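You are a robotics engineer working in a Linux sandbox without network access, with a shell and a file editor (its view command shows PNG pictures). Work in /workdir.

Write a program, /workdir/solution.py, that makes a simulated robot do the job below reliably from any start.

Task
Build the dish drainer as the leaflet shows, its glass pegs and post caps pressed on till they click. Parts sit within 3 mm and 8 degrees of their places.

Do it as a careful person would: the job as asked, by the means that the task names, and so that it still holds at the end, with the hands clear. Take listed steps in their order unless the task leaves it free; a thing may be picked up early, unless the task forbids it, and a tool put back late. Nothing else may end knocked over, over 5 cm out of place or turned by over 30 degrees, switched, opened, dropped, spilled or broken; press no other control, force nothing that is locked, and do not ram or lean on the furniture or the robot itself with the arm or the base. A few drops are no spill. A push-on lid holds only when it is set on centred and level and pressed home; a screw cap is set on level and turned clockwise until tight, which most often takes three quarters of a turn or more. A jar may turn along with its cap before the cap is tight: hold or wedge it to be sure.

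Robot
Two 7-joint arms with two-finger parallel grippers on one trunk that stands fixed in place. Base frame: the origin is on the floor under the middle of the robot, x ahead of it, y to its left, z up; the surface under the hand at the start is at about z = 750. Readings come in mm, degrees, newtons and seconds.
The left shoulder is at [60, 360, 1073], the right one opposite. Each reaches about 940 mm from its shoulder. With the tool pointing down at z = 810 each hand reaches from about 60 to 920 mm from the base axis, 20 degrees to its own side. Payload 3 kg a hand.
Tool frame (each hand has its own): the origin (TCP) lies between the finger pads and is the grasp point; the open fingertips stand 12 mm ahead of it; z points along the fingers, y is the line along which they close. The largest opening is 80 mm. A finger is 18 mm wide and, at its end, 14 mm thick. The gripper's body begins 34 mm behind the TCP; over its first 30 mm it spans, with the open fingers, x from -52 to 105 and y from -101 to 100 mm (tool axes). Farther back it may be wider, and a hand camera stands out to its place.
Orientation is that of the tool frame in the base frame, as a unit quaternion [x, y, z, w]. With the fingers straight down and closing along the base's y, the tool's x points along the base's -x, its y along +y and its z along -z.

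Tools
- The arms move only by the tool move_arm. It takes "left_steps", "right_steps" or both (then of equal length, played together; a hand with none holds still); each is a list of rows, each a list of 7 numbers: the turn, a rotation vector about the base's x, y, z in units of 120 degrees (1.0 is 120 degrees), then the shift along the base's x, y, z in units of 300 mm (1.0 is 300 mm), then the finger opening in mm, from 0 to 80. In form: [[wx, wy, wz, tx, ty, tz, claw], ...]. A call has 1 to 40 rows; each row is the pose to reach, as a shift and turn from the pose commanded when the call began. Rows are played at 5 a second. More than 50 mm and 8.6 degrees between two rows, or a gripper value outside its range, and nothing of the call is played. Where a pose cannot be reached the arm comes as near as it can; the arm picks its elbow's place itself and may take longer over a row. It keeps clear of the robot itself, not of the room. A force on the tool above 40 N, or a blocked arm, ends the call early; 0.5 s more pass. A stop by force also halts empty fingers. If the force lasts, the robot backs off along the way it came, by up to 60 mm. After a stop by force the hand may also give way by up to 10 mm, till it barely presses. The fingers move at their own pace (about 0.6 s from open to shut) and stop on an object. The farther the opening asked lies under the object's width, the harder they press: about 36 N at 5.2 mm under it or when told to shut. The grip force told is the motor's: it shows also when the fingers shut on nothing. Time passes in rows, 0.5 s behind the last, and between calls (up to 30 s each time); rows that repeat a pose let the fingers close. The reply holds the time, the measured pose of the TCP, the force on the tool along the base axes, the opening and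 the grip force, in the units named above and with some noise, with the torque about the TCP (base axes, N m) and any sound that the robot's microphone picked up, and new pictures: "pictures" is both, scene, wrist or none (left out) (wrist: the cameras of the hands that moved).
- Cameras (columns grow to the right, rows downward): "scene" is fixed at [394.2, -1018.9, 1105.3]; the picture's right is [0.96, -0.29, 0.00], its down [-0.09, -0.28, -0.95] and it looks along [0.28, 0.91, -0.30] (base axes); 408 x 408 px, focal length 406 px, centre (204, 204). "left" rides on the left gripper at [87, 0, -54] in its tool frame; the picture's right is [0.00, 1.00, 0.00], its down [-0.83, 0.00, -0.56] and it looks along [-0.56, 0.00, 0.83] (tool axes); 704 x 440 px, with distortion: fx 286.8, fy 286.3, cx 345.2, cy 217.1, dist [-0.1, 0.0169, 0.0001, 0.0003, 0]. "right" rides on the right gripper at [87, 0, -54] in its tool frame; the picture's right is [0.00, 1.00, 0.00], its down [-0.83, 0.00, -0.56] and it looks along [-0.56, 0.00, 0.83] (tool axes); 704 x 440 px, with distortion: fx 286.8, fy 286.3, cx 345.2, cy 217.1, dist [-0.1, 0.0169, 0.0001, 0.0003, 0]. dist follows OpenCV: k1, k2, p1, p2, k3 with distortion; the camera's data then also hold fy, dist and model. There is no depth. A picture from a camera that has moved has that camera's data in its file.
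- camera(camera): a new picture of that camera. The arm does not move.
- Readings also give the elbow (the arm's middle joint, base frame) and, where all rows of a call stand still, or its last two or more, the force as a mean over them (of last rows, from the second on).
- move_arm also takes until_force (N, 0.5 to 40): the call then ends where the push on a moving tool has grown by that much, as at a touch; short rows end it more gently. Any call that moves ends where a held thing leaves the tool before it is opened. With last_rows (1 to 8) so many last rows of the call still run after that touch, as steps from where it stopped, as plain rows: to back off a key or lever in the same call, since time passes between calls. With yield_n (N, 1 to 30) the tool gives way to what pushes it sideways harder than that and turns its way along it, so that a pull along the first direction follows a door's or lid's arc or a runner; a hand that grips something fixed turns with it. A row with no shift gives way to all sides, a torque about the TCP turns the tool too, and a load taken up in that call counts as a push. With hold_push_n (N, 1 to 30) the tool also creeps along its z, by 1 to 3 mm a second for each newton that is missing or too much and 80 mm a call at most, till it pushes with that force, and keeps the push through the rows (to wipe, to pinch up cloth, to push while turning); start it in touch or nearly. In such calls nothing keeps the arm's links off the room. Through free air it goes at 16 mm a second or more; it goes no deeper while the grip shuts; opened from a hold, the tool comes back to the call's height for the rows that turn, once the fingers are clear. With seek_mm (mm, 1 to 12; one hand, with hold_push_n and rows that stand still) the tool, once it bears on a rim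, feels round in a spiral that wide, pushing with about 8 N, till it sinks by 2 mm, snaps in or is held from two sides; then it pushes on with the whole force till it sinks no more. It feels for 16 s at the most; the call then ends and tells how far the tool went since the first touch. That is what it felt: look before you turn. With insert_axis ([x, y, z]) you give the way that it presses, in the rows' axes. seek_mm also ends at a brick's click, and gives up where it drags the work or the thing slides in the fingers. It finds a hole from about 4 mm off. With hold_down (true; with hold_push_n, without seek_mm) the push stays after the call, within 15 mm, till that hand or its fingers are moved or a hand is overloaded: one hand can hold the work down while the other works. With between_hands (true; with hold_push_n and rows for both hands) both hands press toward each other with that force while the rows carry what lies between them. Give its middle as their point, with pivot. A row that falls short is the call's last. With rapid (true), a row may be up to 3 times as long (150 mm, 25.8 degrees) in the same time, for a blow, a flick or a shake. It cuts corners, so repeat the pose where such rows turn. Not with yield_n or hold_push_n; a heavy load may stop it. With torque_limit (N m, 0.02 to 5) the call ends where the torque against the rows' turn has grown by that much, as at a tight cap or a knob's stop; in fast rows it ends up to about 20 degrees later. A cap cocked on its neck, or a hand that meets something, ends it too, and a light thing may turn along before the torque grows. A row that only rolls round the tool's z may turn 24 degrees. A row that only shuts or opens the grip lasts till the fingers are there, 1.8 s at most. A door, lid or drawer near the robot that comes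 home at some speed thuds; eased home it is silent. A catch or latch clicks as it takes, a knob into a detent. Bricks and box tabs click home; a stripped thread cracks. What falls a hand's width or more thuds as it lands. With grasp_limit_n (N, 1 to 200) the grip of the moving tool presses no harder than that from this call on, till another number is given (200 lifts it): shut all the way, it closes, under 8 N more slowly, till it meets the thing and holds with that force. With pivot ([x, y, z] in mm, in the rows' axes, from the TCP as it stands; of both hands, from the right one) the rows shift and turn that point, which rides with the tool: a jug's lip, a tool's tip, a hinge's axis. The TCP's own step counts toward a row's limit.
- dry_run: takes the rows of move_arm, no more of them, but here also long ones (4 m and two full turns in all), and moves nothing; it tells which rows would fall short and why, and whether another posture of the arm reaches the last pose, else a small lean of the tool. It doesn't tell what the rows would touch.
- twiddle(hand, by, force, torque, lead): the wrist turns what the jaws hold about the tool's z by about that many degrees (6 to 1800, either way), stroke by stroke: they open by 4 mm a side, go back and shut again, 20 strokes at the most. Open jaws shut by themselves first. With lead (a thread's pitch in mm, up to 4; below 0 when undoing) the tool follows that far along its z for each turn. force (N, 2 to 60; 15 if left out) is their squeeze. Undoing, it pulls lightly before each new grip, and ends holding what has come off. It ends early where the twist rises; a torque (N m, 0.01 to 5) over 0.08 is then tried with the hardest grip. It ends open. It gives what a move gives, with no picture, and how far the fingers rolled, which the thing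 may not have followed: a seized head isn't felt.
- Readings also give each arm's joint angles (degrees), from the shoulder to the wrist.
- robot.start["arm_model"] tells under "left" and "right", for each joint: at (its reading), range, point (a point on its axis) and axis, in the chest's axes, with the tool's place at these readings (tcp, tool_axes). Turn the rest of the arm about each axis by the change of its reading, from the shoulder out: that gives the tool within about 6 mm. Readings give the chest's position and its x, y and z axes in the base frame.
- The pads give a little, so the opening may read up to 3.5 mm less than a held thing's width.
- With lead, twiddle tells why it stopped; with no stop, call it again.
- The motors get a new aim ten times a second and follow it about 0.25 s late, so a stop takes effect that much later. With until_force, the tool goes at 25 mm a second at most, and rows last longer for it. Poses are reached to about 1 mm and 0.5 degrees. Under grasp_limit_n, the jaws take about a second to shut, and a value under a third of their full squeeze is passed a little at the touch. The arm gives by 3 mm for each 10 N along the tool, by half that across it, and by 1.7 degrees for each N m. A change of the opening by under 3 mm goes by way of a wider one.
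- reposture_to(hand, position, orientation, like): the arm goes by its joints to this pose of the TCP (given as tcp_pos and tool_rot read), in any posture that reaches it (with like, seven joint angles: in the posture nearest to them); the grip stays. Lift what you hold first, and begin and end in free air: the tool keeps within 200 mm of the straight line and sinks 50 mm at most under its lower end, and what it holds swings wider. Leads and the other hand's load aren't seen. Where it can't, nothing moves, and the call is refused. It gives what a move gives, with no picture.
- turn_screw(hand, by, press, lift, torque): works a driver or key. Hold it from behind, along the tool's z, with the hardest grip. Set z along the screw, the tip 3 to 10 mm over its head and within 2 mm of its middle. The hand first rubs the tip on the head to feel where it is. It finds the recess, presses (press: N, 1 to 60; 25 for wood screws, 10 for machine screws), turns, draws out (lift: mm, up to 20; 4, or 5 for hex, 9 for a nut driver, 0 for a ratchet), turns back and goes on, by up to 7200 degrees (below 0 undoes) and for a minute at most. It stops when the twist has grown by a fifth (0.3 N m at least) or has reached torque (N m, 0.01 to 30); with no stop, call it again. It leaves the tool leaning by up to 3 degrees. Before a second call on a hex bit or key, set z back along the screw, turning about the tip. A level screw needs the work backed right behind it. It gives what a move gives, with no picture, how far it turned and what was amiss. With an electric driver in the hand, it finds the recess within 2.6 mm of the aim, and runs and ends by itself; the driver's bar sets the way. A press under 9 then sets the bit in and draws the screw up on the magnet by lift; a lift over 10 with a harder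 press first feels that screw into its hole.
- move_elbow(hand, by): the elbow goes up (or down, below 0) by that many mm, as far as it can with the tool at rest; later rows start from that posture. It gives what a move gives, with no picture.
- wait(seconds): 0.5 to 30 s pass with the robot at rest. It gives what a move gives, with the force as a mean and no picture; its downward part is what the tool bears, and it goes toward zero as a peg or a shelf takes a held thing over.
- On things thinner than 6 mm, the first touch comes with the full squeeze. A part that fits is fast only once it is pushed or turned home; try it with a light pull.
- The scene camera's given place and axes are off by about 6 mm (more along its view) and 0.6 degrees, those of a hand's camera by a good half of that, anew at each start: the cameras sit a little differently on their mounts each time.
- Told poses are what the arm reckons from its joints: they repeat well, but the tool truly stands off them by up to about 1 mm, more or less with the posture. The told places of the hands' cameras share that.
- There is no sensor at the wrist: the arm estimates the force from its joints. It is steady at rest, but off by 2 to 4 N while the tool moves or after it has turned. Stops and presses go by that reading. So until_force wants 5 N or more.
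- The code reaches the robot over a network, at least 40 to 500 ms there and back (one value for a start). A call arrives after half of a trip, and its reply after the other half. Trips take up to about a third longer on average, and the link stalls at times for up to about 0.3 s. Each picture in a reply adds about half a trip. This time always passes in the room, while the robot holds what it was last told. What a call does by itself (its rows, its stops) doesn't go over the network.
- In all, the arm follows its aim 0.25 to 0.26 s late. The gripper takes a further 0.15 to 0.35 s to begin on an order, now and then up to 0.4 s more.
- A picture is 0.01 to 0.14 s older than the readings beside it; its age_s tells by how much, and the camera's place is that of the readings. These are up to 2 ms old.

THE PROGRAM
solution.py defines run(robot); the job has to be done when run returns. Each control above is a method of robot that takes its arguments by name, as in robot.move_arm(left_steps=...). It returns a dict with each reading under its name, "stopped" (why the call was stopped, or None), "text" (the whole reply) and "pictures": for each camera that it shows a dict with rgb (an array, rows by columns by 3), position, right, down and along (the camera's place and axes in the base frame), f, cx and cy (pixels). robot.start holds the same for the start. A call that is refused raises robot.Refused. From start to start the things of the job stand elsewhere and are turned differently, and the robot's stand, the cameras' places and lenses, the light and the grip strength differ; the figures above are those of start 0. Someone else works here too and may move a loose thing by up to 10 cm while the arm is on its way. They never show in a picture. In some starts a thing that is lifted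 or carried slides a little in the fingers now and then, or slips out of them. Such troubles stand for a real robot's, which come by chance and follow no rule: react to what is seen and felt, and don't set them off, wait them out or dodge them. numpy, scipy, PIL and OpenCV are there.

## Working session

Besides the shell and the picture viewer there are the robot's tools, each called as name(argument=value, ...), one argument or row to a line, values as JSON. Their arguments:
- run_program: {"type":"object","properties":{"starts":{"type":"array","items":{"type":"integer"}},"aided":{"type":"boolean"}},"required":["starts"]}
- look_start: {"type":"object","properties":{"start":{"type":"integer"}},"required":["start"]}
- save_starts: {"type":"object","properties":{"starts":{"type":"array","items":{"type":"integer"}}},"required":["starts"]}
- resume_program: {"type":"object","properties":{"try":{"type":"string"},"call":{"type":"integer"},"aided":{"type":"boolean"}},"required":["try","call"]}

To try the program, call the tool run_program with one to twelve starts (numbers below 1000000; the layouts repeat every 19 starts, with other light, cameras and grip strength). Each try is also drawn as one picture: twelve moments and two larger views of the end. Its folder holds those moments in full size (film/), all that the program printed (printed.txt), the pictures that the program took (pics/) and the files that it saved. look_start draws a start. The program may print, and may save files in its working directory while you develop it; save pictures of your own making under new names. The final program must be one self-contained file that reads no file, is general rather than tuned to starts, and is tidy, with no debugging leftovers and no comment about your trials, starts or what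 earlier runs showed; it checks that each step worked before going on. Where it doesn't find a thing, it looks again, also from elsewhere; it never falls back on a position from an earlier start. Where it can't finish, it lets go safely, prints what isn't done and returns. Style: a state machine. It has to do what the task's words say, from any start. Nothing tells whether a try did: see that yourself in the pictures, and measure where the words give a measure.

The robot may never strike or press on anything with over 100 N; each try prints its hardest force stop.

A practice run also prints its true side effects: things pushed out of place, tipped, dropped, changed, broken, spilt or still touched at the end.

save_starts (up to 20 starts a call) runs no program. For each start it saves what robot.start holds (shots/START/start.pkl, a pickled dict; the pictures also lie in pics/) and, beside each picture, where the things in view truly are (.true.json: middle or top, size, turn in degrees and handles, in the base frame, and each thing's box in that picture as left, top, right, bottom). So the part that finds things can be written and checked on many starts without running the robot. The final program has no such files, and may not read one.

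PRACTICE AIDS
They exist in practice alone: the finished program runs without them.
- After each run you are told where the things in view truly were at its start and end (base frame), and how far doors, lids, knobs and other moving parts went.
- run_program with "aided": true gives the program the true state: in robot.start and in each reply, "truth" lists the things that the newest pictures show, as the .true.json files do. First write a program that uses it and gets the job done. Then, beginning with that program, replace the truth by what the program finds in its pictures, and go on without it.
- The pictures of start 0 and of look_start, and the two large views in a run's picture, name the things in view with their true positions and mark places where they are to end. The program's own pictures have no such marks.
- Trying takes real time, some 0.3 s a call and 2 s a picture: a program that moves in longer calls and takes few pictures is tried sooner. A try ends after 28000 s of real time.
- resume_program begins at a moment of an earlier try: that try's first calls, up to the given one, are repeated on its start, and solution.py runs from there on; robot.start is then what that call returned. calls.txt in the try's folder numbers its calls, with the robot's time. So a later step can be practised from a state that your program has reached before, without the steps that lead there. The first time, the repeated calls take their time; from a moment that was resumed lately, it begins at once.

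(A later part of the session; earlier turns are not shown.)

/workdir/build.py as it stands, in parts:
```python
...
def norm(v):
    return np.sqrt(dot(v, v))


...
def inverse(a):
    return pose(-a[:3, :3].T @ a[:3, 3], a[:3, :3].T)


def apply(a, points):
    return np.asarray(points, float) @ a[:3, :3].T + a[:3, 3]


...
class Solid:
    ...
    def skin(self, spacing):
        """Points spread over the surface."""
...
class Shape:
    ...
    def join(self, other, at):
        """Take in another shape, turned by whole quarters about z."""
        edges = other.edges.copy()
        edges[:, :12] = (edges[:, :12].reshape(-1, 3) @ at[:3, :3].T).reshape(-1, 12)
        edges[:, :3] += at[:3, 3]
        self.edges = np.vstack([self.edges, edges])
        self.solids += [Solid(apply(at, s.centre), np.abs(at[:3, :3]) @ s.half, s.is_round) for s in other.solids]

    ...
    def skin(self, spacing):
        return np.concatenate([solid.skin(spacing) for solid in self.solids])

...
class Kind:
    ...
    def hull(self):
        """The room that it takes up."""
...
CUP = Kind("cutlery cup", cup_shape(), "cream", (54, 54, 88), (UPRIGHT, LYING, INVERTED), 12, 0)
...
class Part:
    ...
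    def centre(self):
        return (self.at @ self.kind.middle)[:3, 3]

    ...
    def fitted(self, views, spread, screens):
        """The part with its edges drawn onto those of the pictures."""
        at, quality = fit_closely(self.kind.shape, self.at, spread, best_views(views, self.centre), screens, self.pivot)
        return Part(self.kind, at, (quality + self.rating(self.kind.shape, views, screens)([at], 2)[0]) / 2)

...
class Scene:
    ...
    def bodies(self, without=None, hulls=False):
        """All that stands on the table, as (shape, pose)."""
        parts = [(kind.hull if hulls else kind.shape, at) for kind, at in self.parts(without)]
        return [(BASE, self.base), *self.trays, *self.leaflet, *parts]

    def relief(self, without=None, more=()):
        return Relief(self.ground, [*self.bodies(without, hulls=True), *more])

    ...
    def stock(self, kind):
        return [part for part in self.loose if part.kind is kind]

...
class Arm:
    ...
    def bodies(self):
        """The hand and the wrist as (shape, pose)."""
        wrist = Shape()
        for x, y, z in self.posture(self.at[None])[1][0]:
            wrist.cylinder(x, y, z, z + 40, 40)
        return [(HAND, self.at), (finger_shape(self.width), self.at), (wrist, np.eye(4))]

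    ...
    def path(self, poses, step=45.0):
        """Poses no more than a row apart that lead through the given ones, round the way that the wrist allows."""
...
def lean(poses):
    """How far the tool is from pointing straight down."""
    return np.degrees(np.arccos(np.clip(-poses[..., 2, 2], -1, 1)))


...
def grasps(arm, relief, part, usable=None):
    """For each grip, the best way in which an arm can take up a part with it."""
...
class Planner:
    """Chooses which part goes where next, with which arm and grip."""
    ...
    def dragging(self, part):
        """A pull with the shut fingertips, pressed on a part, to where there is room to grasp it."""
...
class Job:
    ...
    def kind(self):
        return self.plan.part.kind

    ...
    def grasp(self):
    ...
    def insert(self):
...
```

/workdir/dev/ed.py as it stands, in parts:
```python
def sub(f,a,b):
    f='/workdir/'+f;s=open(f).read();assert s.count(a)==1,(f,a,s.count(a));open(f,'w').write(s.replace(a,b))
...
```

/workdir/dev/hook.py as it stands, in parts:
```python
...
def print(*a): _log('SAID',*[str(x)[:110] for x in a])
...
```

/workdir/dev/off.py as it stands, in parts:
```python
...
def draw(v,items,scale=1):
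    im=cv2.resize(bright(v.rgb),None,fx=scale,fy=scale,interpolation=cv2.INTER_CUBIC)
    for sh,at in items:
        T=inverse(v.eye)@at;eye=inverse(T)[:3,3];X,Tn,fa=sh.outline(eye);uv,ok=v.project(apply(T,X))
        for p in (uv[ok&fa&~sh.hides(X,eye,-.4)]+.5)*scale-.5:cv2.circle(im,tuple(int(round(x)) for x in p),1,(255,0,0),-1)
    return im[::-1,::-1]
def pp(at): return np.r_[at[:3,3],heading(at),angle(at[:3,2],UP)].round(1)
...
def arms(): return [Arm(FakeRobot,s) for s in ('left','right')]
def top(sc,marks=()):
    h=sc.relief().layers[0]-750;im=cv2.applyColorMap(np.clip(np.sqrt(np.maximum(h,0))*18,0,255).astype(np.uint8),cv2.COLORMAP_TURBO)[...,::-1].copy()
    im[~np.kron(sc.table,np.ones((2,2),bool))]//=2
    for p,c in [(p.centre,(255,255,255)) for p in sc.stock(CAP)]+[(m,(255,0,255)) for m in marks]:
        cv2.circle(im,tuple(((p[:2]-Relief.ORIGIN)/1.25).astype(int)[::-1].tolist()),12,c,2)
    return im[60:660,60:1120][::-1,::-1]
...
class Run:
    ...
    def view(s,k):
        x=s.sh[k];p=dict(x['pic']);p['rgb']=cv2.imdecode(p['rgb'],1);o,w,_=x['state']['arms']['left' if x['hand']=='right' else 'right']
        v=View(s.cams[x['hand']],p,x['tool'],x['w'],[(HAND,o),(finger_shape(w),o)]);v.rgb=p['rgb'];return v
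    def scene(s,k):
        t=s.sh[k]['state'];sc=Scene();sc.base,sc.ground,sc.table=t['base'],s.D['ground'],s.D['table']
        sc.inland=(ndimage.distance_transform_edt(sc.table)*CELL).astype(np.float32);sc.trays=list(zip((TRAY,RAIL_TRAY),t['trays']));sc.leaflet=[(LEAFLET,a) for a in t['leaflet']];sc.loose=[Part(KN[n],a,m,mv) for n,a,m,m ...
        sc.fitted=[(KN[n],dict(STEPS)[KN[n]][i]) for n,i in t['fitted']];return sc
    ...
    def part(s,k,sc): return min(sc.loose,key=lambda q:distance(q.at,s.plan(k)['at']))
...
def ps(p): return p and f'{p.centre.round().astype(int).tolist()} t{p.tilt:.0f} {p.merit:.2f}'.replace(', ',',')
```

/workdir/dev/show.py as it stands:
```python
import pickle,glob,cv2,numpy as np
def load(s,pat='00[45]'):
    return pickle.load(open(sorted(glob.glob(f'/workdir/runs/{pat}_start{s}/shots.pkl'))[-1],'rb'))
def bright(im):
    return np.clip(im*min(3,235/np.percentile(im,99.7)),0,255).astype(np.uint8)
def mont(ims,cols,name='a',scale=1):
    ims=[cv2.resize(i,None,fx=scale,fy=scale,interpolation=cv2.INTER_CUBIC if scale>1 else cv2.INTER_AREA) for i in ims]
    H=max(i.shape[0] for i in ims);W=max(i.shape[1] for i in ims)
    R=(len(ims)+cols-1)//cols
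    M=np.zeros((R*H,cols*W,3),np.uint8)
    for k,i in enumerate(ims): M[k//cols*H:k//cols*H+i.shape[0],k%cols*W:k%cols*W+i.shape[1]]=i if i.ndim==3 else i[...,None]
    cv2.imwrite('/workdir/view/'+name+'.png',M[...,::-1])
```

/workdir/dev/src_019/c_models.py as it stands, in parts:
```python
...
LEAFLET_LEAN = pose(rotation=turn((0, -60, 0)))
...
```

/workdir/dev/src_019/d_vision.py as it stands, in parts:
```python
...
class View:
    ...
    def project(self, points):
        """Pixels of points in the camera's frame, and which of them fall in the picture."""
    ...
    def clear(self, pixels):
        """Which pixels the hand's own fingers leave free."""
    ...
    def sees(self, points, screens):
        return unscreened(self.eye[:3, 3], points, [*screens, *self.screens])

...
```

```bash
cd /workdir; head -32 runs/019_start148/log.txt | cut -c1-230; awk '$1>130 && $1<200' runs/019_start148/trace.txt | cut -c1-200 | head -12
```

```text
INJECT ((cutlery cup 1) (corner post 3) (corner post 2) (short rail 2) (post cap 3))
survey #0-7 t41 32s  (rail (640 -288 772) 0 0.91) (rail (586 -232 772) 0 0.84) (rail (665 -389 770) 3 0.94) (rail (526 -476 765) 6 0.91) ( cup (787 269 802) 0 0.94) ( cap (861 -408 757) 0 0.84) ( cap (525 -147 758) 0 0.79) ( cap (
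choose  t41 9s  == post cap right 0.50 [525.3 -146.7 757.8] -> [582.5 -480.0 750.0] tilt 0 DOWN0 lean 0 0
inspect #8-9 t77 2s (0.78 [0.2 0.5 -0.4 0.0 0.0 -9.0])
grasp #10-10 t91 0s (0.52)
set_down #11-11 t102 0s (0.92 0.92 [-0.9 -0.6 0.0] -1.11)
choose  t105 7s  == plate hoop left 2.39 [716.1 241.6 794.5] -> [672.7 -49.2 759.9] tilt 0 seat lean 0 0
inspect #12-13 t126 1s (0.75 [0.2 -0.0 -0.1 0.0 0.0 0.0])
SAID Setback: the left arm fell short
choose  t135 0s  == plate hoop left 3.35 [716.2 241.7 794.4] -> [672.7 -49.2 759.9] tilt 0 seat lean 15 15
inspect #14-15 t145 1s (0.74 [-0.7 0.0 -0.5 0.0 0.0 0.0])
SAID Setback: the left arm fell short
choose  t152 0s  == plate hoop left 4.60 [716.1 241.0 793.9] -> [672.7 -49.2 759.9] tilt 0 seat lean 30 30
inspect #16-17 t157 1s (0.76 [0.0 -0.2 -0.4 0.0 0.0 0.0])
SAID Setback: the left arm fell short
choose  t164 0s  == plate hoop left 4.78 [716.3 241.0 793.5] -> [672.7 -49.2 759.9] tilt 0 seat lean 0 0
inspect #18-19 t177 1s (0.74 [0.7 0.2 1.0 0.0 0.0 0.1])
   ! left 187.30 None stopped in row 2 (left hand): the force on the tool passed its limit at 45 N (the readings are from after the stop); the commanded (718.80 242.20 857.10) 22.00
SAID Setback: plate hoop: the fingers met something on the way down
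grasp #20-20 t190 0s (0.64)
SAID Setback: a plate hoop is not where it was seen
inspect #21-22 t197 1s (0.71 [0.1 -0.2 -0.0 0.0 0.0 0.1])
look_round #23-26 t210 1s  (hoop (717 241 795) 0 0.81) missing (0 0 0 0 0 0 0) base (0.92 0.81 0.87 0.96) [-0.3 0.2 -0.1 0.0]
choose  t210 8s  == plate hoop left 2.38 [716.7 241.4 794.5] -> [673.0 -48.9 759.8] tilt 0 seat lean 0 0
inspect #27-28 t227 1s (0.74 [0.5 0.3 -0.0 0.0 0.0 0.1])
SAID Setback: plate hoop: the fingers met something on the way down
grasp #29-29 t235 0s (0.62)
inspect #30-31 t242 1s (0.73 [-0.1 0.1 -0.0 0.0 0.0 0.1])
SAID Setback: plate hoop: the fingers met something on the way down
grasp #32-32 t255 0s (0.74)
inspect #33-34 t260 1s (0.75 [-0.8 0.1 -0.7 0.0 0.0 -0.1])
grasp #35-35 t271 0s (0.75)
130.20 grasp l 4 [716.2 241.7 850.9] err [0.9 -0.8 6.6] [0.0 -0.5 -0.2] F [-0.1 -0.6 11.3] w 22.00 q (-5 37 17 100 -15 45 104)  
131.00 grasp l 1 [716.2 241.7 850.9] err [1.3 -1.2 6.1] [0.1 -0.9 0.3] F [-4.2 0.6 22.5] w 21.60 q (-5 37 17 100 -15 44 105)  
131.90 recover l 1 [717.4 240.6 857.0] err [0.2 -0.2 -0.3] [-0.0 -0.2 -0.0] F [-3.6 -0.1 22.1] w 21.60 q (-5 37 17 100 -15 44 105)  
134.30 recover l 9 [717.6 240.4 980.0] err [-2.1 2.0 -12.3] [-0.0 1.5 0.0] F [2.9 -0.1 -1.5] w 22.40 q (-7 28 20 97 -11 57 102)  
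135.10 recover r 1 [300.1 -379.9 1050.3] err [0.1 -0.1 0.0] [0.0 0.2 0.0] F [1.2 1.6 -0.4] w 28.80 q (4 -62 -9 169 -8 72 3)  
141.80 inspect l 25 [659.7 225.6 893.2] err [-0.5 -0.1 -0.4] [0.1 -0.2 0.1] F [-3.9 0.5 2.3] w 22.40 q (-20 33 40 108 -44 58 -51)  
142.90 inspect l 2 [659.1 225.5 892.8] err [-0.0 -0.0 -0.1] [-0.1 0.0 0.3] F [-4.1 -0.2 2.2] w 22.40 q (-20 33 40 108 -43 58 -51) {'pictures': 'wrist'} 
144.20 inspect l 3 [769.3 216.6 893.2] err [-0.4 0.2 0.4] [-0.3 0.3 -0.2] F [-3.7 -0.2 2.8] w 22.40 q (-11 51 36 77 -45 70 -59)  
145.30 inspect l 2 [768.9 216.8 893.6] err [0.2 0.3 -0.0] [0.2 -0.3 -0.0] F [-3.0 0.7 1.5] w 22.40 q (-11 50 36 78 -45 69 -59) {'pictures': 'wrist'} 
146.70 grasp l 2 [769.0 217.0 893.7] err [0.0 -0.0 -0.1] [-0.1 0.1 0.0] F [-2.9 0.7 1.7] w 22.40 q (-11 50 36 78 -45 69 -59)  
148.20 grasp l 4 [716.1 241.0 850.4] err [1.5 -1.3 6.0] [-0.1 -0.6 -0.3] F [-6.6 1.7 15.0] w 21.60 q (-17 44 37 95 -48 59 -53)  
149.10 recover l 1 [717.6 239.8 856.5] err [0.0 0.1 0.0] [-0.1 -0.1 0.1] F [-5.8 1.8 14.0] w 22.00 q (-17 44 37 95 -48 59 -53)  
```

```bash
cd /workdir; export OMP_NUM_THREADS=1; cat > dev/t.py <<'E'
from off import *
R=Run('019_start148');sc=R.scene(13);c=sc.stock(CUP)[0]
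mont([draw(R.view(k),[(CUP.shape,c.at)],.75) for k in (7,12,13,20)],2)
E
python dev/t.py; grep -A3 "== cutlery" runs/019_start148/log.txt | head -4 | cut -c1-200
```

```text
choose  t605 2s  == cutlery cup left 1.66 [786.9 268.6 801.7] -> [693.8 -100.7 760.0] tilt 0 seat lean 0 0
inspect #70-71 t613 2s (0.85 [-13.8 -26.5 -0.3 -0.1 0.1 -13.2])
grasp #72-72 t626 0s (0.85)
SAID INJECTED cutlery cup [719.0 14.1 854.1]
```

View /workdir/view/a.png

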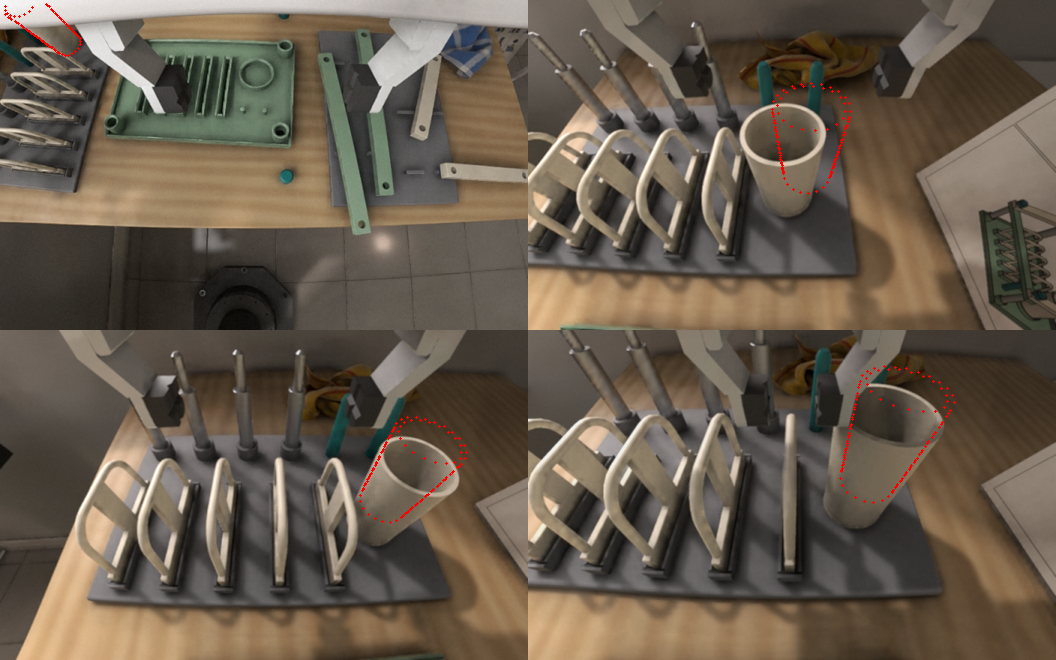

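```bash
cd /workdir; export OMP_NUM_THREADS=1; sed -n '/^class View/,/^def best_views/p' src/d_vision.py | grep -A16 -E "def (sees|clear|project)\(" | head -70; cat > dev/disp.py <<'E'
from off import *
for name in sys.argv[1:]:
    R=Run(name);ks=[k for k,x in enumerate(R.sh) if x['tag']=='inspect' and R.sh[k-1]['tag']=='inspect' and (k+1==len(R.sh) or R.sh[k+1]['tag']!='inspect')];n=0;out=[];t=time.time()
    for k in ks[:30]:
        sc=R.scene(k);p=R.part(k,sc);vs=[R.view(k-1),R.view(k)]
        for q in sc.loose:
            if q is p or norm(q.centre-p.centre)>300:continue
            scr=sc.bodies(q);pts=apply(q.at,q.kind.hull.skin(8))
            sh=[np.mean(v.sees(pts,scr)) for v in vs];good=[v for v,s in zip(vs,sh) if s>.7]
            if not good:continue
            n+=1;m=q.fitted(good,(1.5,)*6,scr).merit
            if m<.45:out.append(f'#{k} {q.kind.name[-4:]}{q.centre.round().astype(int).tolist()} v{max(sh):.1f}x{len(good)} m{m:.2f}'.replace(', ',','))
    print(name,n,'%.0fs'%(time.time()-t),len(out),'; '.join(out[:12]),flush=True)
E
(python dev/disp.py 019_start148 019_start151 016_start112 > /tmp/a.txt &  python dev/disp.py 016_start113 016_start114 016_start115 > /tmp/b.txt; wait); cat /tmp/a.txt /tmp/b.txt
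```

```text
    def project(self, points):
        """Pixels of points in the camera's frame, and which of them fall in the picture."""
        depth = np.maximum(points[..., 2], 1)
        x, y = points[..., 0] / depth, points[..., 1] / depth
        k1, k2, p1, p2, k3 = self.distortion
        r = np.minimum(x * x + y * y, 4)
        scale = 1 + r * (k1 + r * (k2 + r * k3))
        u = (x * (scale + 2 * p1 * y + 2 * p2 * x) + p2 * r) * self.focal[0] + self.centre[0]
        v = (y * (scale + 2 * p1 * y + 2 * p2 * x) + p1 * r) * self.focal[1] + self.centre[1]
        inside = (u > 5) & (v > 5) & (u < self.size[0] - 6) & (v < self.size[1] - 6)
        return np.stack([u, v], -1), inside & (depth > 20) & (r < 4)

    def clear(self, pixels):
        """Which pixels the hand's own fingers leave free."""
        if self._clear is None:
            grid = np.mgrid[:self.size[1]:4, :self.size[0]:4][::-1].transpose(1, 2, 0)
            rays = cv2.undistortPoints(((grid - self.centre) / self.focal).reshape(-1, 1, 2), np.eye(3),
                                       np.array(self.distortion))[:, 0]
            far = apply(self.camera.mount, 400 * np.c_[rays, np.ones(len(rays))])
            hidden = self.gripper.hides(far, self.camera.mount[:3, 3], 1.0)
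            self._clear = 1 - hidden.reshape(grid.shape[:2]).astype(np.float32)
        return sample(self._clear, pixels / 4) > 0.9

    def covered(self, bodies):
        """For each pixel, the height over the table of the body that covers it, if any."""
        key = np.array([at for _, at in bodies]).tobytes()
        if key != self._covered[0]:
            blobs, heights = [], np.zeros(self.light.shape, np.float32)
            cross = 1.3 * np.vstack([self.eye[:3, :2].T, -self.eye[:3, :2].T])
--
    def sees(self, points, screens):
        return unscreened(self.eye[:3, 3], points, [*screens, *self.screens])

    def edges(self, at, points, tangents):
        """Pixels, outward normals and visibility of edge samples of a body posed in the camera's frame."""
        pixels, inside = self.project(apply_each(at, points))
        along = unit(self.project(apply_each(at, points + 0.5 * tangents))[0] - pixels)
        return pixels, along[..., ::-1] * [-1, 1], inside

    def find_edges(self, pixels, normals, cues, reach):
        """For each sample the way along its normal to the likeliest edge, and that edge's strength."""
        steps = np.arange(-reach - 1, reach + 1.01, 0.5)
        line = pixels[:, None] + steps[:, None] * normals[:, None]
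        aside = 1.2 * (normals[:, ::-1] * [-1, 1])[:, None]
        profile = sum(sample(self.tone, line + k * aside, cv2.INTER_CUBIC) for k in (-1, 0, 1)) / 3
        slope = contrast(profile[:, :-2] - profile[:, 2:], cues[:, None])
        before, here, after, steps = slope[:, :-2], slope[:, 1:-1], slope[:, 2:], steps[2:-2]
019_start148 146 6s 27 #19  cup[787,269,802] v1.0x2 m0.28; #22  cup[787,269,802] v1.0x2 m0.24; #28  cup[787,269,802] v1.0x2 m0.22; #31  cup[787,269,802] v1.0x2 m0.20; #34 post[699,348,817] v0.9x2 m0.00; #34 post[595,357,817] v0.9x2 m0.00; #34  cup[787,269,802] v1.0x2 m0.11; #39  cup[787,269,802] v1.0x2 m0.19; #45  cup[787,269,802] v1.0x2 m0.15; #50  cup[787,269,802] v1.0x2 m0.09; #55  cup[787,269,802] v1.0x2 m0.11; #60 post[544,362,817] v0.9x1 m0.00
019_start151 131 7s 29 #9  cap[821,-169,757] v1.0x2 m0.00; #9  cap[832,-120,757] v1.0x2 m0.00; #13 hoop[658,381,794] v0.8x2 m0.00; #13 rail[595,-108,771] v0.9x2 m0.00; #16 hoop[658,381,794] v0.8x2 m0.00; #16 rail[595,-108,771] v1.0x2 m0.00; #16  cap[821,-169,757] v1.0x2 m0.00; #22 rail[595,-108,771] v0.9x2 m0.00; #31  cup[471,141,794] v1.0x2 m0.00; #38  cup[471,141,794] v1.0x2 m0.00; #38 hoop[622,220,810] v1.0x2 m0.00; #43  cup[471,141,794] v1.0x2 m0.00
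016_start112 99 5s 21 #9  cup[671,170,793] v1.0x2 m0.00; #34 post[381,361,817] v0.9x1 m0.00; #34 post[433,362,817] v0.9x2 m0.00; #39 post[381,361,817] v0.9x1 m0.00; #39 post[485,364,817] v0.9x2 m0.00; #39 post[433,362,817] v0.9x1 m0.00; #44 post[485,364,817] v0.9x2 m0.00; #44 post[537,365,817] v0.9x2 m0.00; #69 rail[435,-435,756] v1.0x2 m0.00; #69 rail[390,-332,772] v1.0x2 m0.00; #69  cap[715,-372,758] v1.0x2 m0.00; #69  cap[739,-307,758] v1.0x2 m0.00
016_start113 106 5s 23 #9 hoop[659,380,794] v0.8x2 m0.00; #9 rail[595,-109,772] v0.9x2 m0.00; #9 rail[598,-57,772] v0.9x2 m0.00; #13  cup[471,141,794] v1.0x2 m0.00; #13  cap[820,-170,758] v1.0x2 m0.00; #13  cap[831,-121,758] v1.0x2 m0.00; #17 hoop[478,380,795] v0.8x1 m0.43; #22 hoop[478,380,795] v0.8x1 m0.44; #22  cup[471,141,794] v1.0x2 m0.00; #27  cup[471,141,794] v1.0x2 m0.00; #32  cup[471,141,794] v1.0x2 m0.00; #37  cup[471,141,794] v1.0x2 m0.00
016_start114 96 5s 11 #21 post[680,303,817] v0.9x2 m0.00; #21 post[577,303,817] v0.9x2 m0.00; #25 rail[654,-223,762] v1.0x2 m0.00; #40 post[525,303,817] v0.9x1 m0.00; #40 post[577,303,817] v0.9x2 m0.00; #45 post[525,303,817] v0.9x1 m0.00; #45 post[629,303,817] v0.9x2 m0.00; #45 post[577,303,817] v0.9x2 m0.00; #89  cap[827,-425,758] v0.7x1 m0.00; #92  cap[827,-425,758] v0.7x1 m0.00; #117  cap[773,-456,766] v1.0x2 m0.00
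016_start115 94 6s 15 #34 post[476,404,818] v0.9x1 m0.00; #34 post[528,403,817] v0.9x2 m0.00; #39 post[476,404,818] v0.9x1 m0.00; #39 post[579,404,817] v0.9x2 m0.00; #39 post[528,403,817] v0.9x2 m0.00; #69 rail[540,-275,772] v0.9x2 m0.00; #69 rail[488,-377,756] v1.0x2 m0.00; #93 rail[488,-377,756] v1.0x2 m0.00; #93  cap[478,-107,758] v1.0x2 m0.00; #100  cap[478,-107,758] v1.0x2 m0.00; #104  cap[478,-107,758] v1.0x2 m0.00; #123  cap[836,-207,757] v1.0x2 m0.00
```

```bash
cd /workdir; export OMP_NUM_THREADS=1; python - <<'E'
import sys;sys.path.insert(0,'dev')
from ed import *
sub('src/d_vision.py','''    def edges(self, at, points, tangents):''','''    def shows(self, points, screens):
        """The share of some points that lie in the picture with nothing in front of them."""
        pixels, inside = self.project(apply(inverse(self.eye), points))
        return np.mean(inside & self.clear(pixels) & self.sees(points, screens))

    def edges(self, at, points, tangents):''')
sub('dev/disp.py','np.mean(v.sees(pts,scr))','v.shows(pts,scr)')
E
(python dev/disp.py 019_start148 019_start151 016_start11{2,6,7,8} > /tmp/a.txt &  python dev/disp.py 016_start11{3,4,5,9} 016_start12{0,1} > /tmp/b.txt; wait); cat /tmp/a.txt /tmp/b.txt | cut -c1-420
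```

```text
019_start148 112 7s 11 #19  cup[787,269,802] v1.0x2 m0.28; #22  cup[787,269,802] v1.0x2 m0.24; #28  cup[787,269,802] v1.0x2 m0.22; #31  cup[787,269,802] v1.0x2 m0.20; #34  cup[787,269,802] v1.0x2 m0.11; #39  cup[787,269,802] v1.0x2 m0.19; #45  cup[787,269,802] v1.0x2 m0.15; #50  cup[787,269,802] v1.0x1 m0.09; #55  cup[787,269,802] v0.9x1 m0.11; #60  cup[787,269,802] v1.0x2 m0.15; #66  cup[787,269,802] v0.9x2 m0.18
019_start151 91 6s 0 
016_start112 66 4s 0 
016_start116 62 4s 1 #113  cap[826,-374,761] v0.9x1 m0.39
016_start117 67 4s 0 
016_start118 65 4s 0 
016_start113 74 6s 2 #17 hoop[478,380,795] v0.8x1 m0.43; #22 hoop[478,380,795] v0.8x1 m0.44
016_start114 69 5s 0 
016_start115 72 5s 0 
016_start119 67 4s 0 
016_start120 70 4s 0 
016_start121 74 4s 0 
```

```bash
cd /workdir; export OMP_NUM_THREADS=1; cat > dev/t.py <<'E'
from off import *
ims=[]
for n,k in (('144',166),('148',190),('151',174)):
    R=Run('019_start'+n);sc=R.scene(k+2);c=sc.loose[-1]
    print(n,ps(c),'in base',apply(inverse(sc.base),c.centre),'leaflet',apply(inverse(sc.leaflet[0][1]@inverse(LEAFLET_LEAN)),c.centre),pp(sc.base))
    ims.append(draw(R.view(k),[],.66))
mont(ims,3)
E
python dev/t.py; grep -n -B1 -A12 "^LEAFLET\|^HAND\|^def finger_shape" src/c_models.py | cut -c1-170 | head -70
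```

```text
144 [812,-10,757] t89 0.80 in base [159.8  123.7    6.24] leaflet [ -67.19 -205.66    6.77] [683.6 146.3 750.2 -88.5   0.1]
148 [808,-22,757] t0 0.71 in base [ -0.1  133.72   6.69] leaflet [-105.73  -67.47    7.2 ] [674.7 -11.6 750.3 -94.4   0.1]
151 [799,82,757] t0 0.81 in base [ 61.58 172.23   7.36] leaflet [-41.04 -90.68   7.21] [626.8 143.  749.9 -90.    0.1]
134-
135:def finger_shape(opening):
136-    shape = Shape()
137-    for side in (-1, 1):
138-        shape.box(0, side * (opening / 2 + 7), 9.6, 12, 6.5, 7)
139-        shape.box(0, side * (opening / 2 + 7), -9, 9.6, 9, 7)
140-        shape.box(0, side * (opening / 2 + 13), -20, -8, 10, 8)
141-        shape.box(0, side * (opening / 2 + 16), -38, -20, 11, 12)
142-    return shape
143-
144-
145-def hand_shape():
146-    """The palm, the camera with its bracket, and the wrist."""
147-    shape = Shape()
--
217-
218:HAND = hand_shape()
219-BASE = base_shape()
220:LEAFLET = leaflet_shape()
221:LEAFLET_LEAN = pose(rotation=turn((0, -60, 0)))
222-
223-# The steps of the leaflet in their order, with the places in the base's frame.
224-STEPS = [
225-    (HOOP, [flat(x, 0, FLOOR, 90) for x in SLOTS]),
226-    (PEG, [flat(x, y, FLOOR) for x, y in STUDS]),
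227-    (CUP, [flat(*CUP_SEAT, FLOOR)]),
228-    (POST, [flat(x, y, FLOOR) for x, y in SOCKETS]),
229-    (LONG_RAIL, [flat(0, y, SHOULDER) for y in (-76, 76)]),
230-    (SHORT_RAIL, [flat(x, 0, SHOULDER + 12, 90) for x in (-132, 132)]),
231-    (CAP, [flat(x, y, SHOULDER + 24) for x, y in SOCKETS]),
232-]
233-KINDS = [kind for kind, _ in STEPS]
```

View /workdir/view/a.png

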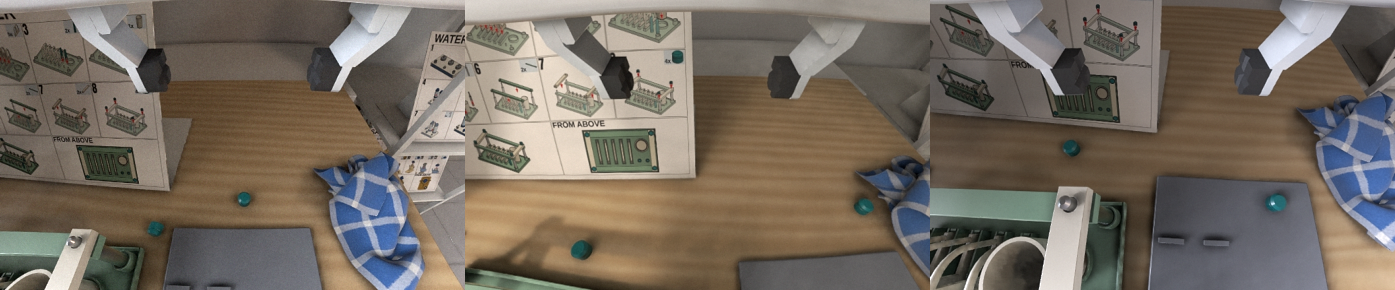

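```bash
cd /workdir; for d in runs/01[3-79]_*; do grep -B1 -A1 "cap slipped" $d/log.txt | grep -v "^--" | awk -v d=$d '/INJECTED/{skip=2} {if(skip>0){skip--} else if($0~/slipped/){getline n; print d, substr(n,1,90)}}'; done; ls -d runs/01[3-79]_* | wc -l; for d in runs/01[3-79]_*; do grep -c "== post cap" $d/log.txt; done | paste -sd+ | bc;  grep -m3 -B3 "out of reach" runs/019_start147/trace.txt | cut -c1-270 | head -8; grep " inspect r" runs/019_start147/trace.txt | tail -2 | cut -c1-270
```

```text
runs/015_start101 look_round #224-227 t1728 5s  ( cap (718 -300 767) 0 0.85) missing (0 0 0 0 0 0 0) base (0
runs/015_start105 look_round #132-135 t1105 5s  ( cap (525 -505 758) 0 0.78) missing (0 0 0 0 0 0 0) base (0
runs/015_start110 look_round #149-152 t1248 6s  missing (0 0 0 0 0 0 1) base (0.58 0.67 0.67 0.68) [0.2 0.5 
runs/015_start111 look_round #127-128 t1246 3s  ( cap (878 -130 758) 0 0.78) missing (0 0 0 0 0 0 0) base (0
runs/016_start115 look_round #130-133 t1308 5s  missing (0 0 0 0 0 0 1) base (0.64 0.65 0.64 0.55) [0.2 -0.5
runs/017_start123 look_round #204-207 t1684 9s  ( cap (524 -45 756) 180 0.72) missing (0 0 0 0 0 0 0) base (
runs/017_start123 look_round #259-262 t2167 7s  ( cap (612 -278 767) 0 0.89) missing (0 0 0 0 0 0 0) base (0
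runs/017_start123 look_round #266-269 t2212 9s  ( cap (661 -130 767) 0 0.90) missing (0 0 0 0 0 0 0) base (0
runs/017_start127 look_round #157-160 t1304 6s  ( cap (745 -240 766) 0 0.90) missing (0 0 0 0 0 0 0) base (0
runs/017_start129 look_round #168-171 t1290 7s  missing (0 0 0 0 0 0 1) base (0.79 0.69 0.66 0.65) [0.1 0.1 
runs/017_start130 look_round #180-183 t1703 7s  ( cap (663 -195 767) 1 0.89) missing (0 0 0 0 0 0 0) base (0
runs/019_start142 look_round #167-170 t1436 7s  ( cap (620 -320 758) 1 0.81) missing (0 0 0 0 0 0 0) base (0
runs/019_start143 look_round #132-135 t1203 6s  ( cap (857 -350 758) 0 0.82) missing (0 0 0 0 0 0 0) base (0
runs/019_start144    ! left 1406.50 None stopped in row 1 (right hand): the held thing left the tool; the co
runs/019_start144 look_round #170-173 t1482 8s  missing (0 0 0 0 0 0 1) base (0.65 0.75 0.72 0.61) [-0.6 -0.
runs/019_start146 look_round #173-176 t1626 7s  ( cap (833 -234 757) 176 0.89) missing (0 0 0 0 0 0 0) base 
runs/019_start147 look_round #165-168 t1447 9s  missing (0 0 0 0 0 0 1) base (0.72 0.71 0.68 0.64) [-0.1 0.4
runs/019_start148 look_round #188-190 t1687 7s  ( cap (808 -22 757) 0 0.71) missing (0 0 0 0 0 0 0) base (0.
runs/019_start149 look_round #135-137 t1463 6s  ( cap (878 -130 758) 1 0.81) missing (0 0 0 0 0 0 0) base (0
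62
1539.80 search r 5 [300.0 -380.0 1050.0] err [0.2 -1.2 -0.6] [0.0 -0.3 -0.1] F [0.9 -0.7 1.9] w 80.00 q (0 -62 -4 170 -4 72 -1)  
1572.10 inspect r 41 [829.6 -235.0 821.0] err [-0.9 0.5 0.1] [-0.1 -0.0 0.3] F [-0.7 0.6 3.7] w 80.00 q (-35 72 49 89 -40 8 -209)  
1573.10 inspect r 2 [828.7 -234.5 821.1] err [0.1 0.2 0.3] [0.0 0.0 0.0] F [-0.5 0.6 3.1] w 80.00 q (-35 72 49 89 -40 8 -209) {'pictures': 'wrist'} 
1574.60 inspect r 3 [905.5 -314.6 821.0] err [-14.9 14.7 0.9] [-0.1 0.0 -0.5] F [0.4 0.8 2.7] w 80.00 q (-41 98 78 67 -73 34 -209)  ((right hand out of reach, approached as far as the arm can row 3 (row 3: joint 2, 7 at its end (1 is at the shoulder); short by 21.0 mm a
--
1579.70 recover r 11 [889.9 -300.3 980.0] err [-0.4 -0.0 0.0] [-0.0 0.1 0.0] F [-1.1 0.8 2.0] w 80.00 q (-44 81 79 74 -61 39 -204)  
1592.90 inspect r 5 [829.6 -235.0 821.0] err [-0.0 -0.3 -0.3] [-0.1 -0.2 -0.1] F [-1.6 -0.6 0.1] w 80.00 q (-44 87 65 85 -76 21 -191)  
1593.90 inspect r 2 [829.5 -235.3 820.7] err [0.0 0.3 0.1] [-0.1 0.1 -0.0] F [-1.0 -0.6 0.5] w 80.00 q (-44 87 66 85 -76 21 -191) {'pictures': 'wrist'} 
2221.70 inspect r 2 [829.3 -235.1 821.4] err [-0.1 0.3 0.1] [0.0 0.1 0.2] F [-0.1 0.6 2.2] w 80.00 q (-44 87 66 85 -76 21 -191) {'pictures': 'wrist'} 
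2223.30 inspect r 3 [905.5 -314.6 821.0] err [-15.6 17.0 0.3] [0.1 -0.3 -0.1] F [0.1 1.5 3.3] w 80.00 q (-41 99 79 67 -73 34 -209)  ((right hand out of reach, approached as far as the arm can row 3 (row 3: joint 2, 7 at its end (1 is at the shoulder); short by 23.0 mm abash: bc: command not found
```

```bash
cd /workdir; export OMP_NUM_THREADS=1; cat > dev/t.py <<'E'
from off import *
R=Run('019_start147');k=[k for k,x in enumerate(R.sh) if x['tag']=='inspect' and k>180][0];sc=R.scene(k);c=R.part(k,sc)
print(k,ps(c),'leaflet',apply(inverse(sc.leaflet[0][1]@inverse(LEAFLET_LEAN)),c.centre),pp(sc.base),pp(sc.leaflet[0][1]@inverse(LEAFLET_LEAN)))
a=arms()[1];rel=sc.relief(c)
for g,t in grasps(a,rel,c).items():print(round(t.cost,1),lean(t.grasp).round(),t.grasp[:3,2],t.grasp[:3,0])
print(Planner(sc,arms()).dragging(c))
im=draw(R.view(2),[],.8)
mont([im,draw(R.view(k),[],.8),cv2.resize(top(sc),im.shape[1::-1])],3)
E
python dev/t.py; sed -n '/^def hand_shape/,/^def /p;/^def leaflet_shape/,/^def /p' src/c_models.py
```

```text
185 [908,-236,757] t0 0.78 leaflet [  54.63 -322.78    7.46] [636.2   5.4 749.6  89.6   0. ] [886.4  90.9 750.   -5.7   0. ]
5.6 45.0 [ 0.51  0.49 -0.71] [0.51 0.49 0.71]
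5.9 45.0 [ 0.51  0.49 -0.71] [0.51 0.49 0.71]
8.5 45.0 [ 0.51  0.49 -0.71] [0.51 0.49 0.71]
Transfer(cost=0, arm=<off.Arm object at 0x7f6afd705350>, part=Part(kind=Kind(name='post cap', shape=<off.Shape object at 0x7f6af7d4bac0>, colour='teal', size=(21, 21, 17), postures=(array([[1., 0., 0., 0.],
       [0., 1., 0., 0.],
       [0., 0., 1., 0.],
       [0., 0., 0., 1.]]), array([[ 1.,  0.,  0.,  0.],
       [ 0.,  0., -1.,  0.],
       [ 0.,  1.,  0.,  0.],
       [ 0.,  0.,  0.,  1.]]), array([[ 1.,  0.,  0.,  0.],
       [ 0., -1., -0.,  0.],
       [ 0.,  0., -1.,  0.],
       [ 0.,  0.,  0.,  1.]])), depth=10, topple=24, clicks=True), at=array([[   1.  ,    0.02,    0.  ,  908.46],
       [  -0.02,    1.  ,    0.  , -235.71],
       [   0.  ,    0.  ,    1.  ,  748.96],
       [   0.  ,    0.  ,    0.  ,    1.  ]]), merit=np.float64(0.7848059201598608), moves=0, failed=(), origin=None), grasp=array([[  -0.78,   -0.5 ,    0.37,  893.77],
       [  -0.45,    0.87,    0.21, -238.01],
       [  -0.42,    0.  ,   -0.91,  777.04],
       [   0.  ,    0.  ,    0.  ,    1.  ]]), grip=array([[ -0.77,  -0.52,   0.36, -14.63],
       [ -0.47,   0.85,   0.22,  -2.64],
       [ -0.42,   0.  ,  -0.91,  28.08],
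       [  0.  ,   0.  ,   0.  ,   1.  ]]), width=0, opening=0, goal=array([[   1.  ,    0.02,    0.  ,  833.28],
       [  -0.02,    1.  ,    0.  , -263.07],
       [   0.  ,    0.  ,    1.  ,  748.96],
       [   0.  ,    0.  ,    0.  ,    1.  ]]), seat=None, topples=False)
def leaflet_shape():
    """The sheet, from the middle of its foot up along x."""
    shape = Shape(10)
    shape.rectangle((148, 0, 0), 148, 210, PALER)
    shape.box(148, 0, -2, 0, 148, 210)
    return shape


def fingertip_marks(opening):
def hand_shape():
    """The palm, the camera with its bracket, and the wrist."""
    shape = Shape()
    shape.box(0, 0, -70, -36, 21, 101)
    shape.box(0, 0, -125, -70, 30, 108)
    shape.box(-36, 0, -95, -50, 16, 40)
    shape.box(89, 0, -76, -38, 17, 18)
    shape.box(50, 0, -110, -64, 25, 8)
    shape.box(0, 0, -155, -108, 36, 90)
    shape.cylinder(0, 0, -260, -108, 48)
    return shape


UPRIGHT, LYING, INVERTED = (pose(rotation=turn((roll, 0, 0))) for roll in (0, 90, 180))


@dataclass(eq=False)
class Kind:
    """A sort of part. Its frame has the origin under its middle and z up."""
    name: str
    shape: Shape
    colour: str
    size: tuple         # along x, y and z
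    postures: tuple     # how it can come to rest
    depth: float        # how far it travels in or on its mate
    topple: float       # how far it may lean when it is let go to lie flat
    clicks: bool = False

    @property
    def is_round(self):
        return self.size[0] == self.size[1]

    @property
    def trace(self):
        """The colour that it is sought by."""
        return "shine" if self.colour == "steel" else self.colour

    @property
    def middle(self):
        return pose((0, 0, self.size[2] / 2))

    @cached_property
    def hull(self):
        """The room that it takes up."""
        shape = Shape()
        if self.is_round:
            shape.cylinder(0, 0, 0, self.size[2], self.size[0] / 2)
        else:
            shape.box(0, 0, 0, self.size[2], self.size[0] / 2, self.size[1] / 2)
        return shape

    def resting(self, posture, x, y, level, yaw):
        """Its pose when it rests with its middle over a spot."""
        return flat(x, y, level + self.extent(posture)[2] / 2, yaw) @ posture @ inverse(self.middle)

    def slack(self, propped):
        """How far a rough pose may be off, with x along its length."""
        if self.size[0] > 150:
            return 4, 4, 5, 12 * propped, 3, 2
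        return 5, 5, 5, 10 * propped, 15 * propped, 15

    def extent(self, posture):
        return np.abs(posture[:3, :3]) @ self.size


HOOP = Kind("plate hoop", hoop_shape(), "cream", (100, 6, 73), (UPRIGHT, LYING), 14, 55)
PEG = Kind("glass peg", peg_shape(), "teal", (15, 15, 80), (UPRIGHT, LYING), 13, 45, clicks=True)
CUP = Kind("cutlery cup", cup_shape(), "cream", (54, 54, 88), (UPRIGHT, LYING, INVERTED), 12, 0)
POST = Kind("corner post", post_shape(), "steel", (16, 16, 119), (UPRIGHT, LYING), 22, 45)
LONG_RAIL = Kind("long rail", rail_shape(132, GREENER), "green", (290, 22, 12), (UPRIGHT, LYING), 34, 45)
SHORT_RAIL = Kind("short rail", rail_shape(76, PALER), "cream", (178, 22, 12), (UPRIGHT, LYING), 22, 45)
CAP = Kind("post cap", cap_shape(), "teal", (21, 21, 17), (UPRIGHT, LYING, INVERTED), 10, 24, clicks=True)

HAND = hand_shape()
BASE = base_shape()
LEAFLET = leaflet_shape()
LEAFLET_LEAN = pose(rotation=turn((0, -60, 0)))

# The steps of the leaflet in their order, with the places in the base's frame.
STEPS = [
    (HOOP, [flat(x, 0, FLOOR, 90) for x in SLOTS]),
    (PEG, [flat(x, y, FLOOR) for x, y in STUDS]),
    (CUP, [flat(*CUP_SEAT, FLOOR)]),
    (POST, [flat(x, y, FLOOR) for x, y in SOCKETS]),
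    (LONG_RAIL, [flat(0, y, SHOULDER) for y in (-76, 76)]),
    (SHORT_RAIL, [flat(x, 0, SHOULDER + 12, 90) for x in (-132, 132)]),
    (CAP, [flat(x, y, SHOULDER + 24) for x, y in SOCKETS]),
]
KINDS = [kind for kind, _ in STEPS]
RAILS = (LONG_RAIL, SHORT_RAIL)
FRAME = (POST, *RAILS)

# How the upright parts come packed, in the tray's frame.
PACKED = {HOOP: [flat(45 * k - 127.8, -40.4, PLATE, 90) for k in range(5)],
          POST: [flat(52 * k - 129.8, 65.8, PLATE) for k in range(4)],
          PEG: [flat(52 * k + 78.2, 65.8, PLATE) for k in range(2)]}
TRAY = tray_shape(159, 104, [(*at[:2, 3], 12, 7, 54) for at in PACKED[HOOP]]
                  + [(*at[:2, 3], 12, 10, 10) for at in PACKED[POST]])
RAIL_TRAY = tray_shape(159, 104, [(x, y, 10, 7, 15) for x in (-80, 80) for y in (30, 82)]
                       + [(x, y, 10, 7, 16) for x in (-110, -10) for y in (-81, -29)])
```

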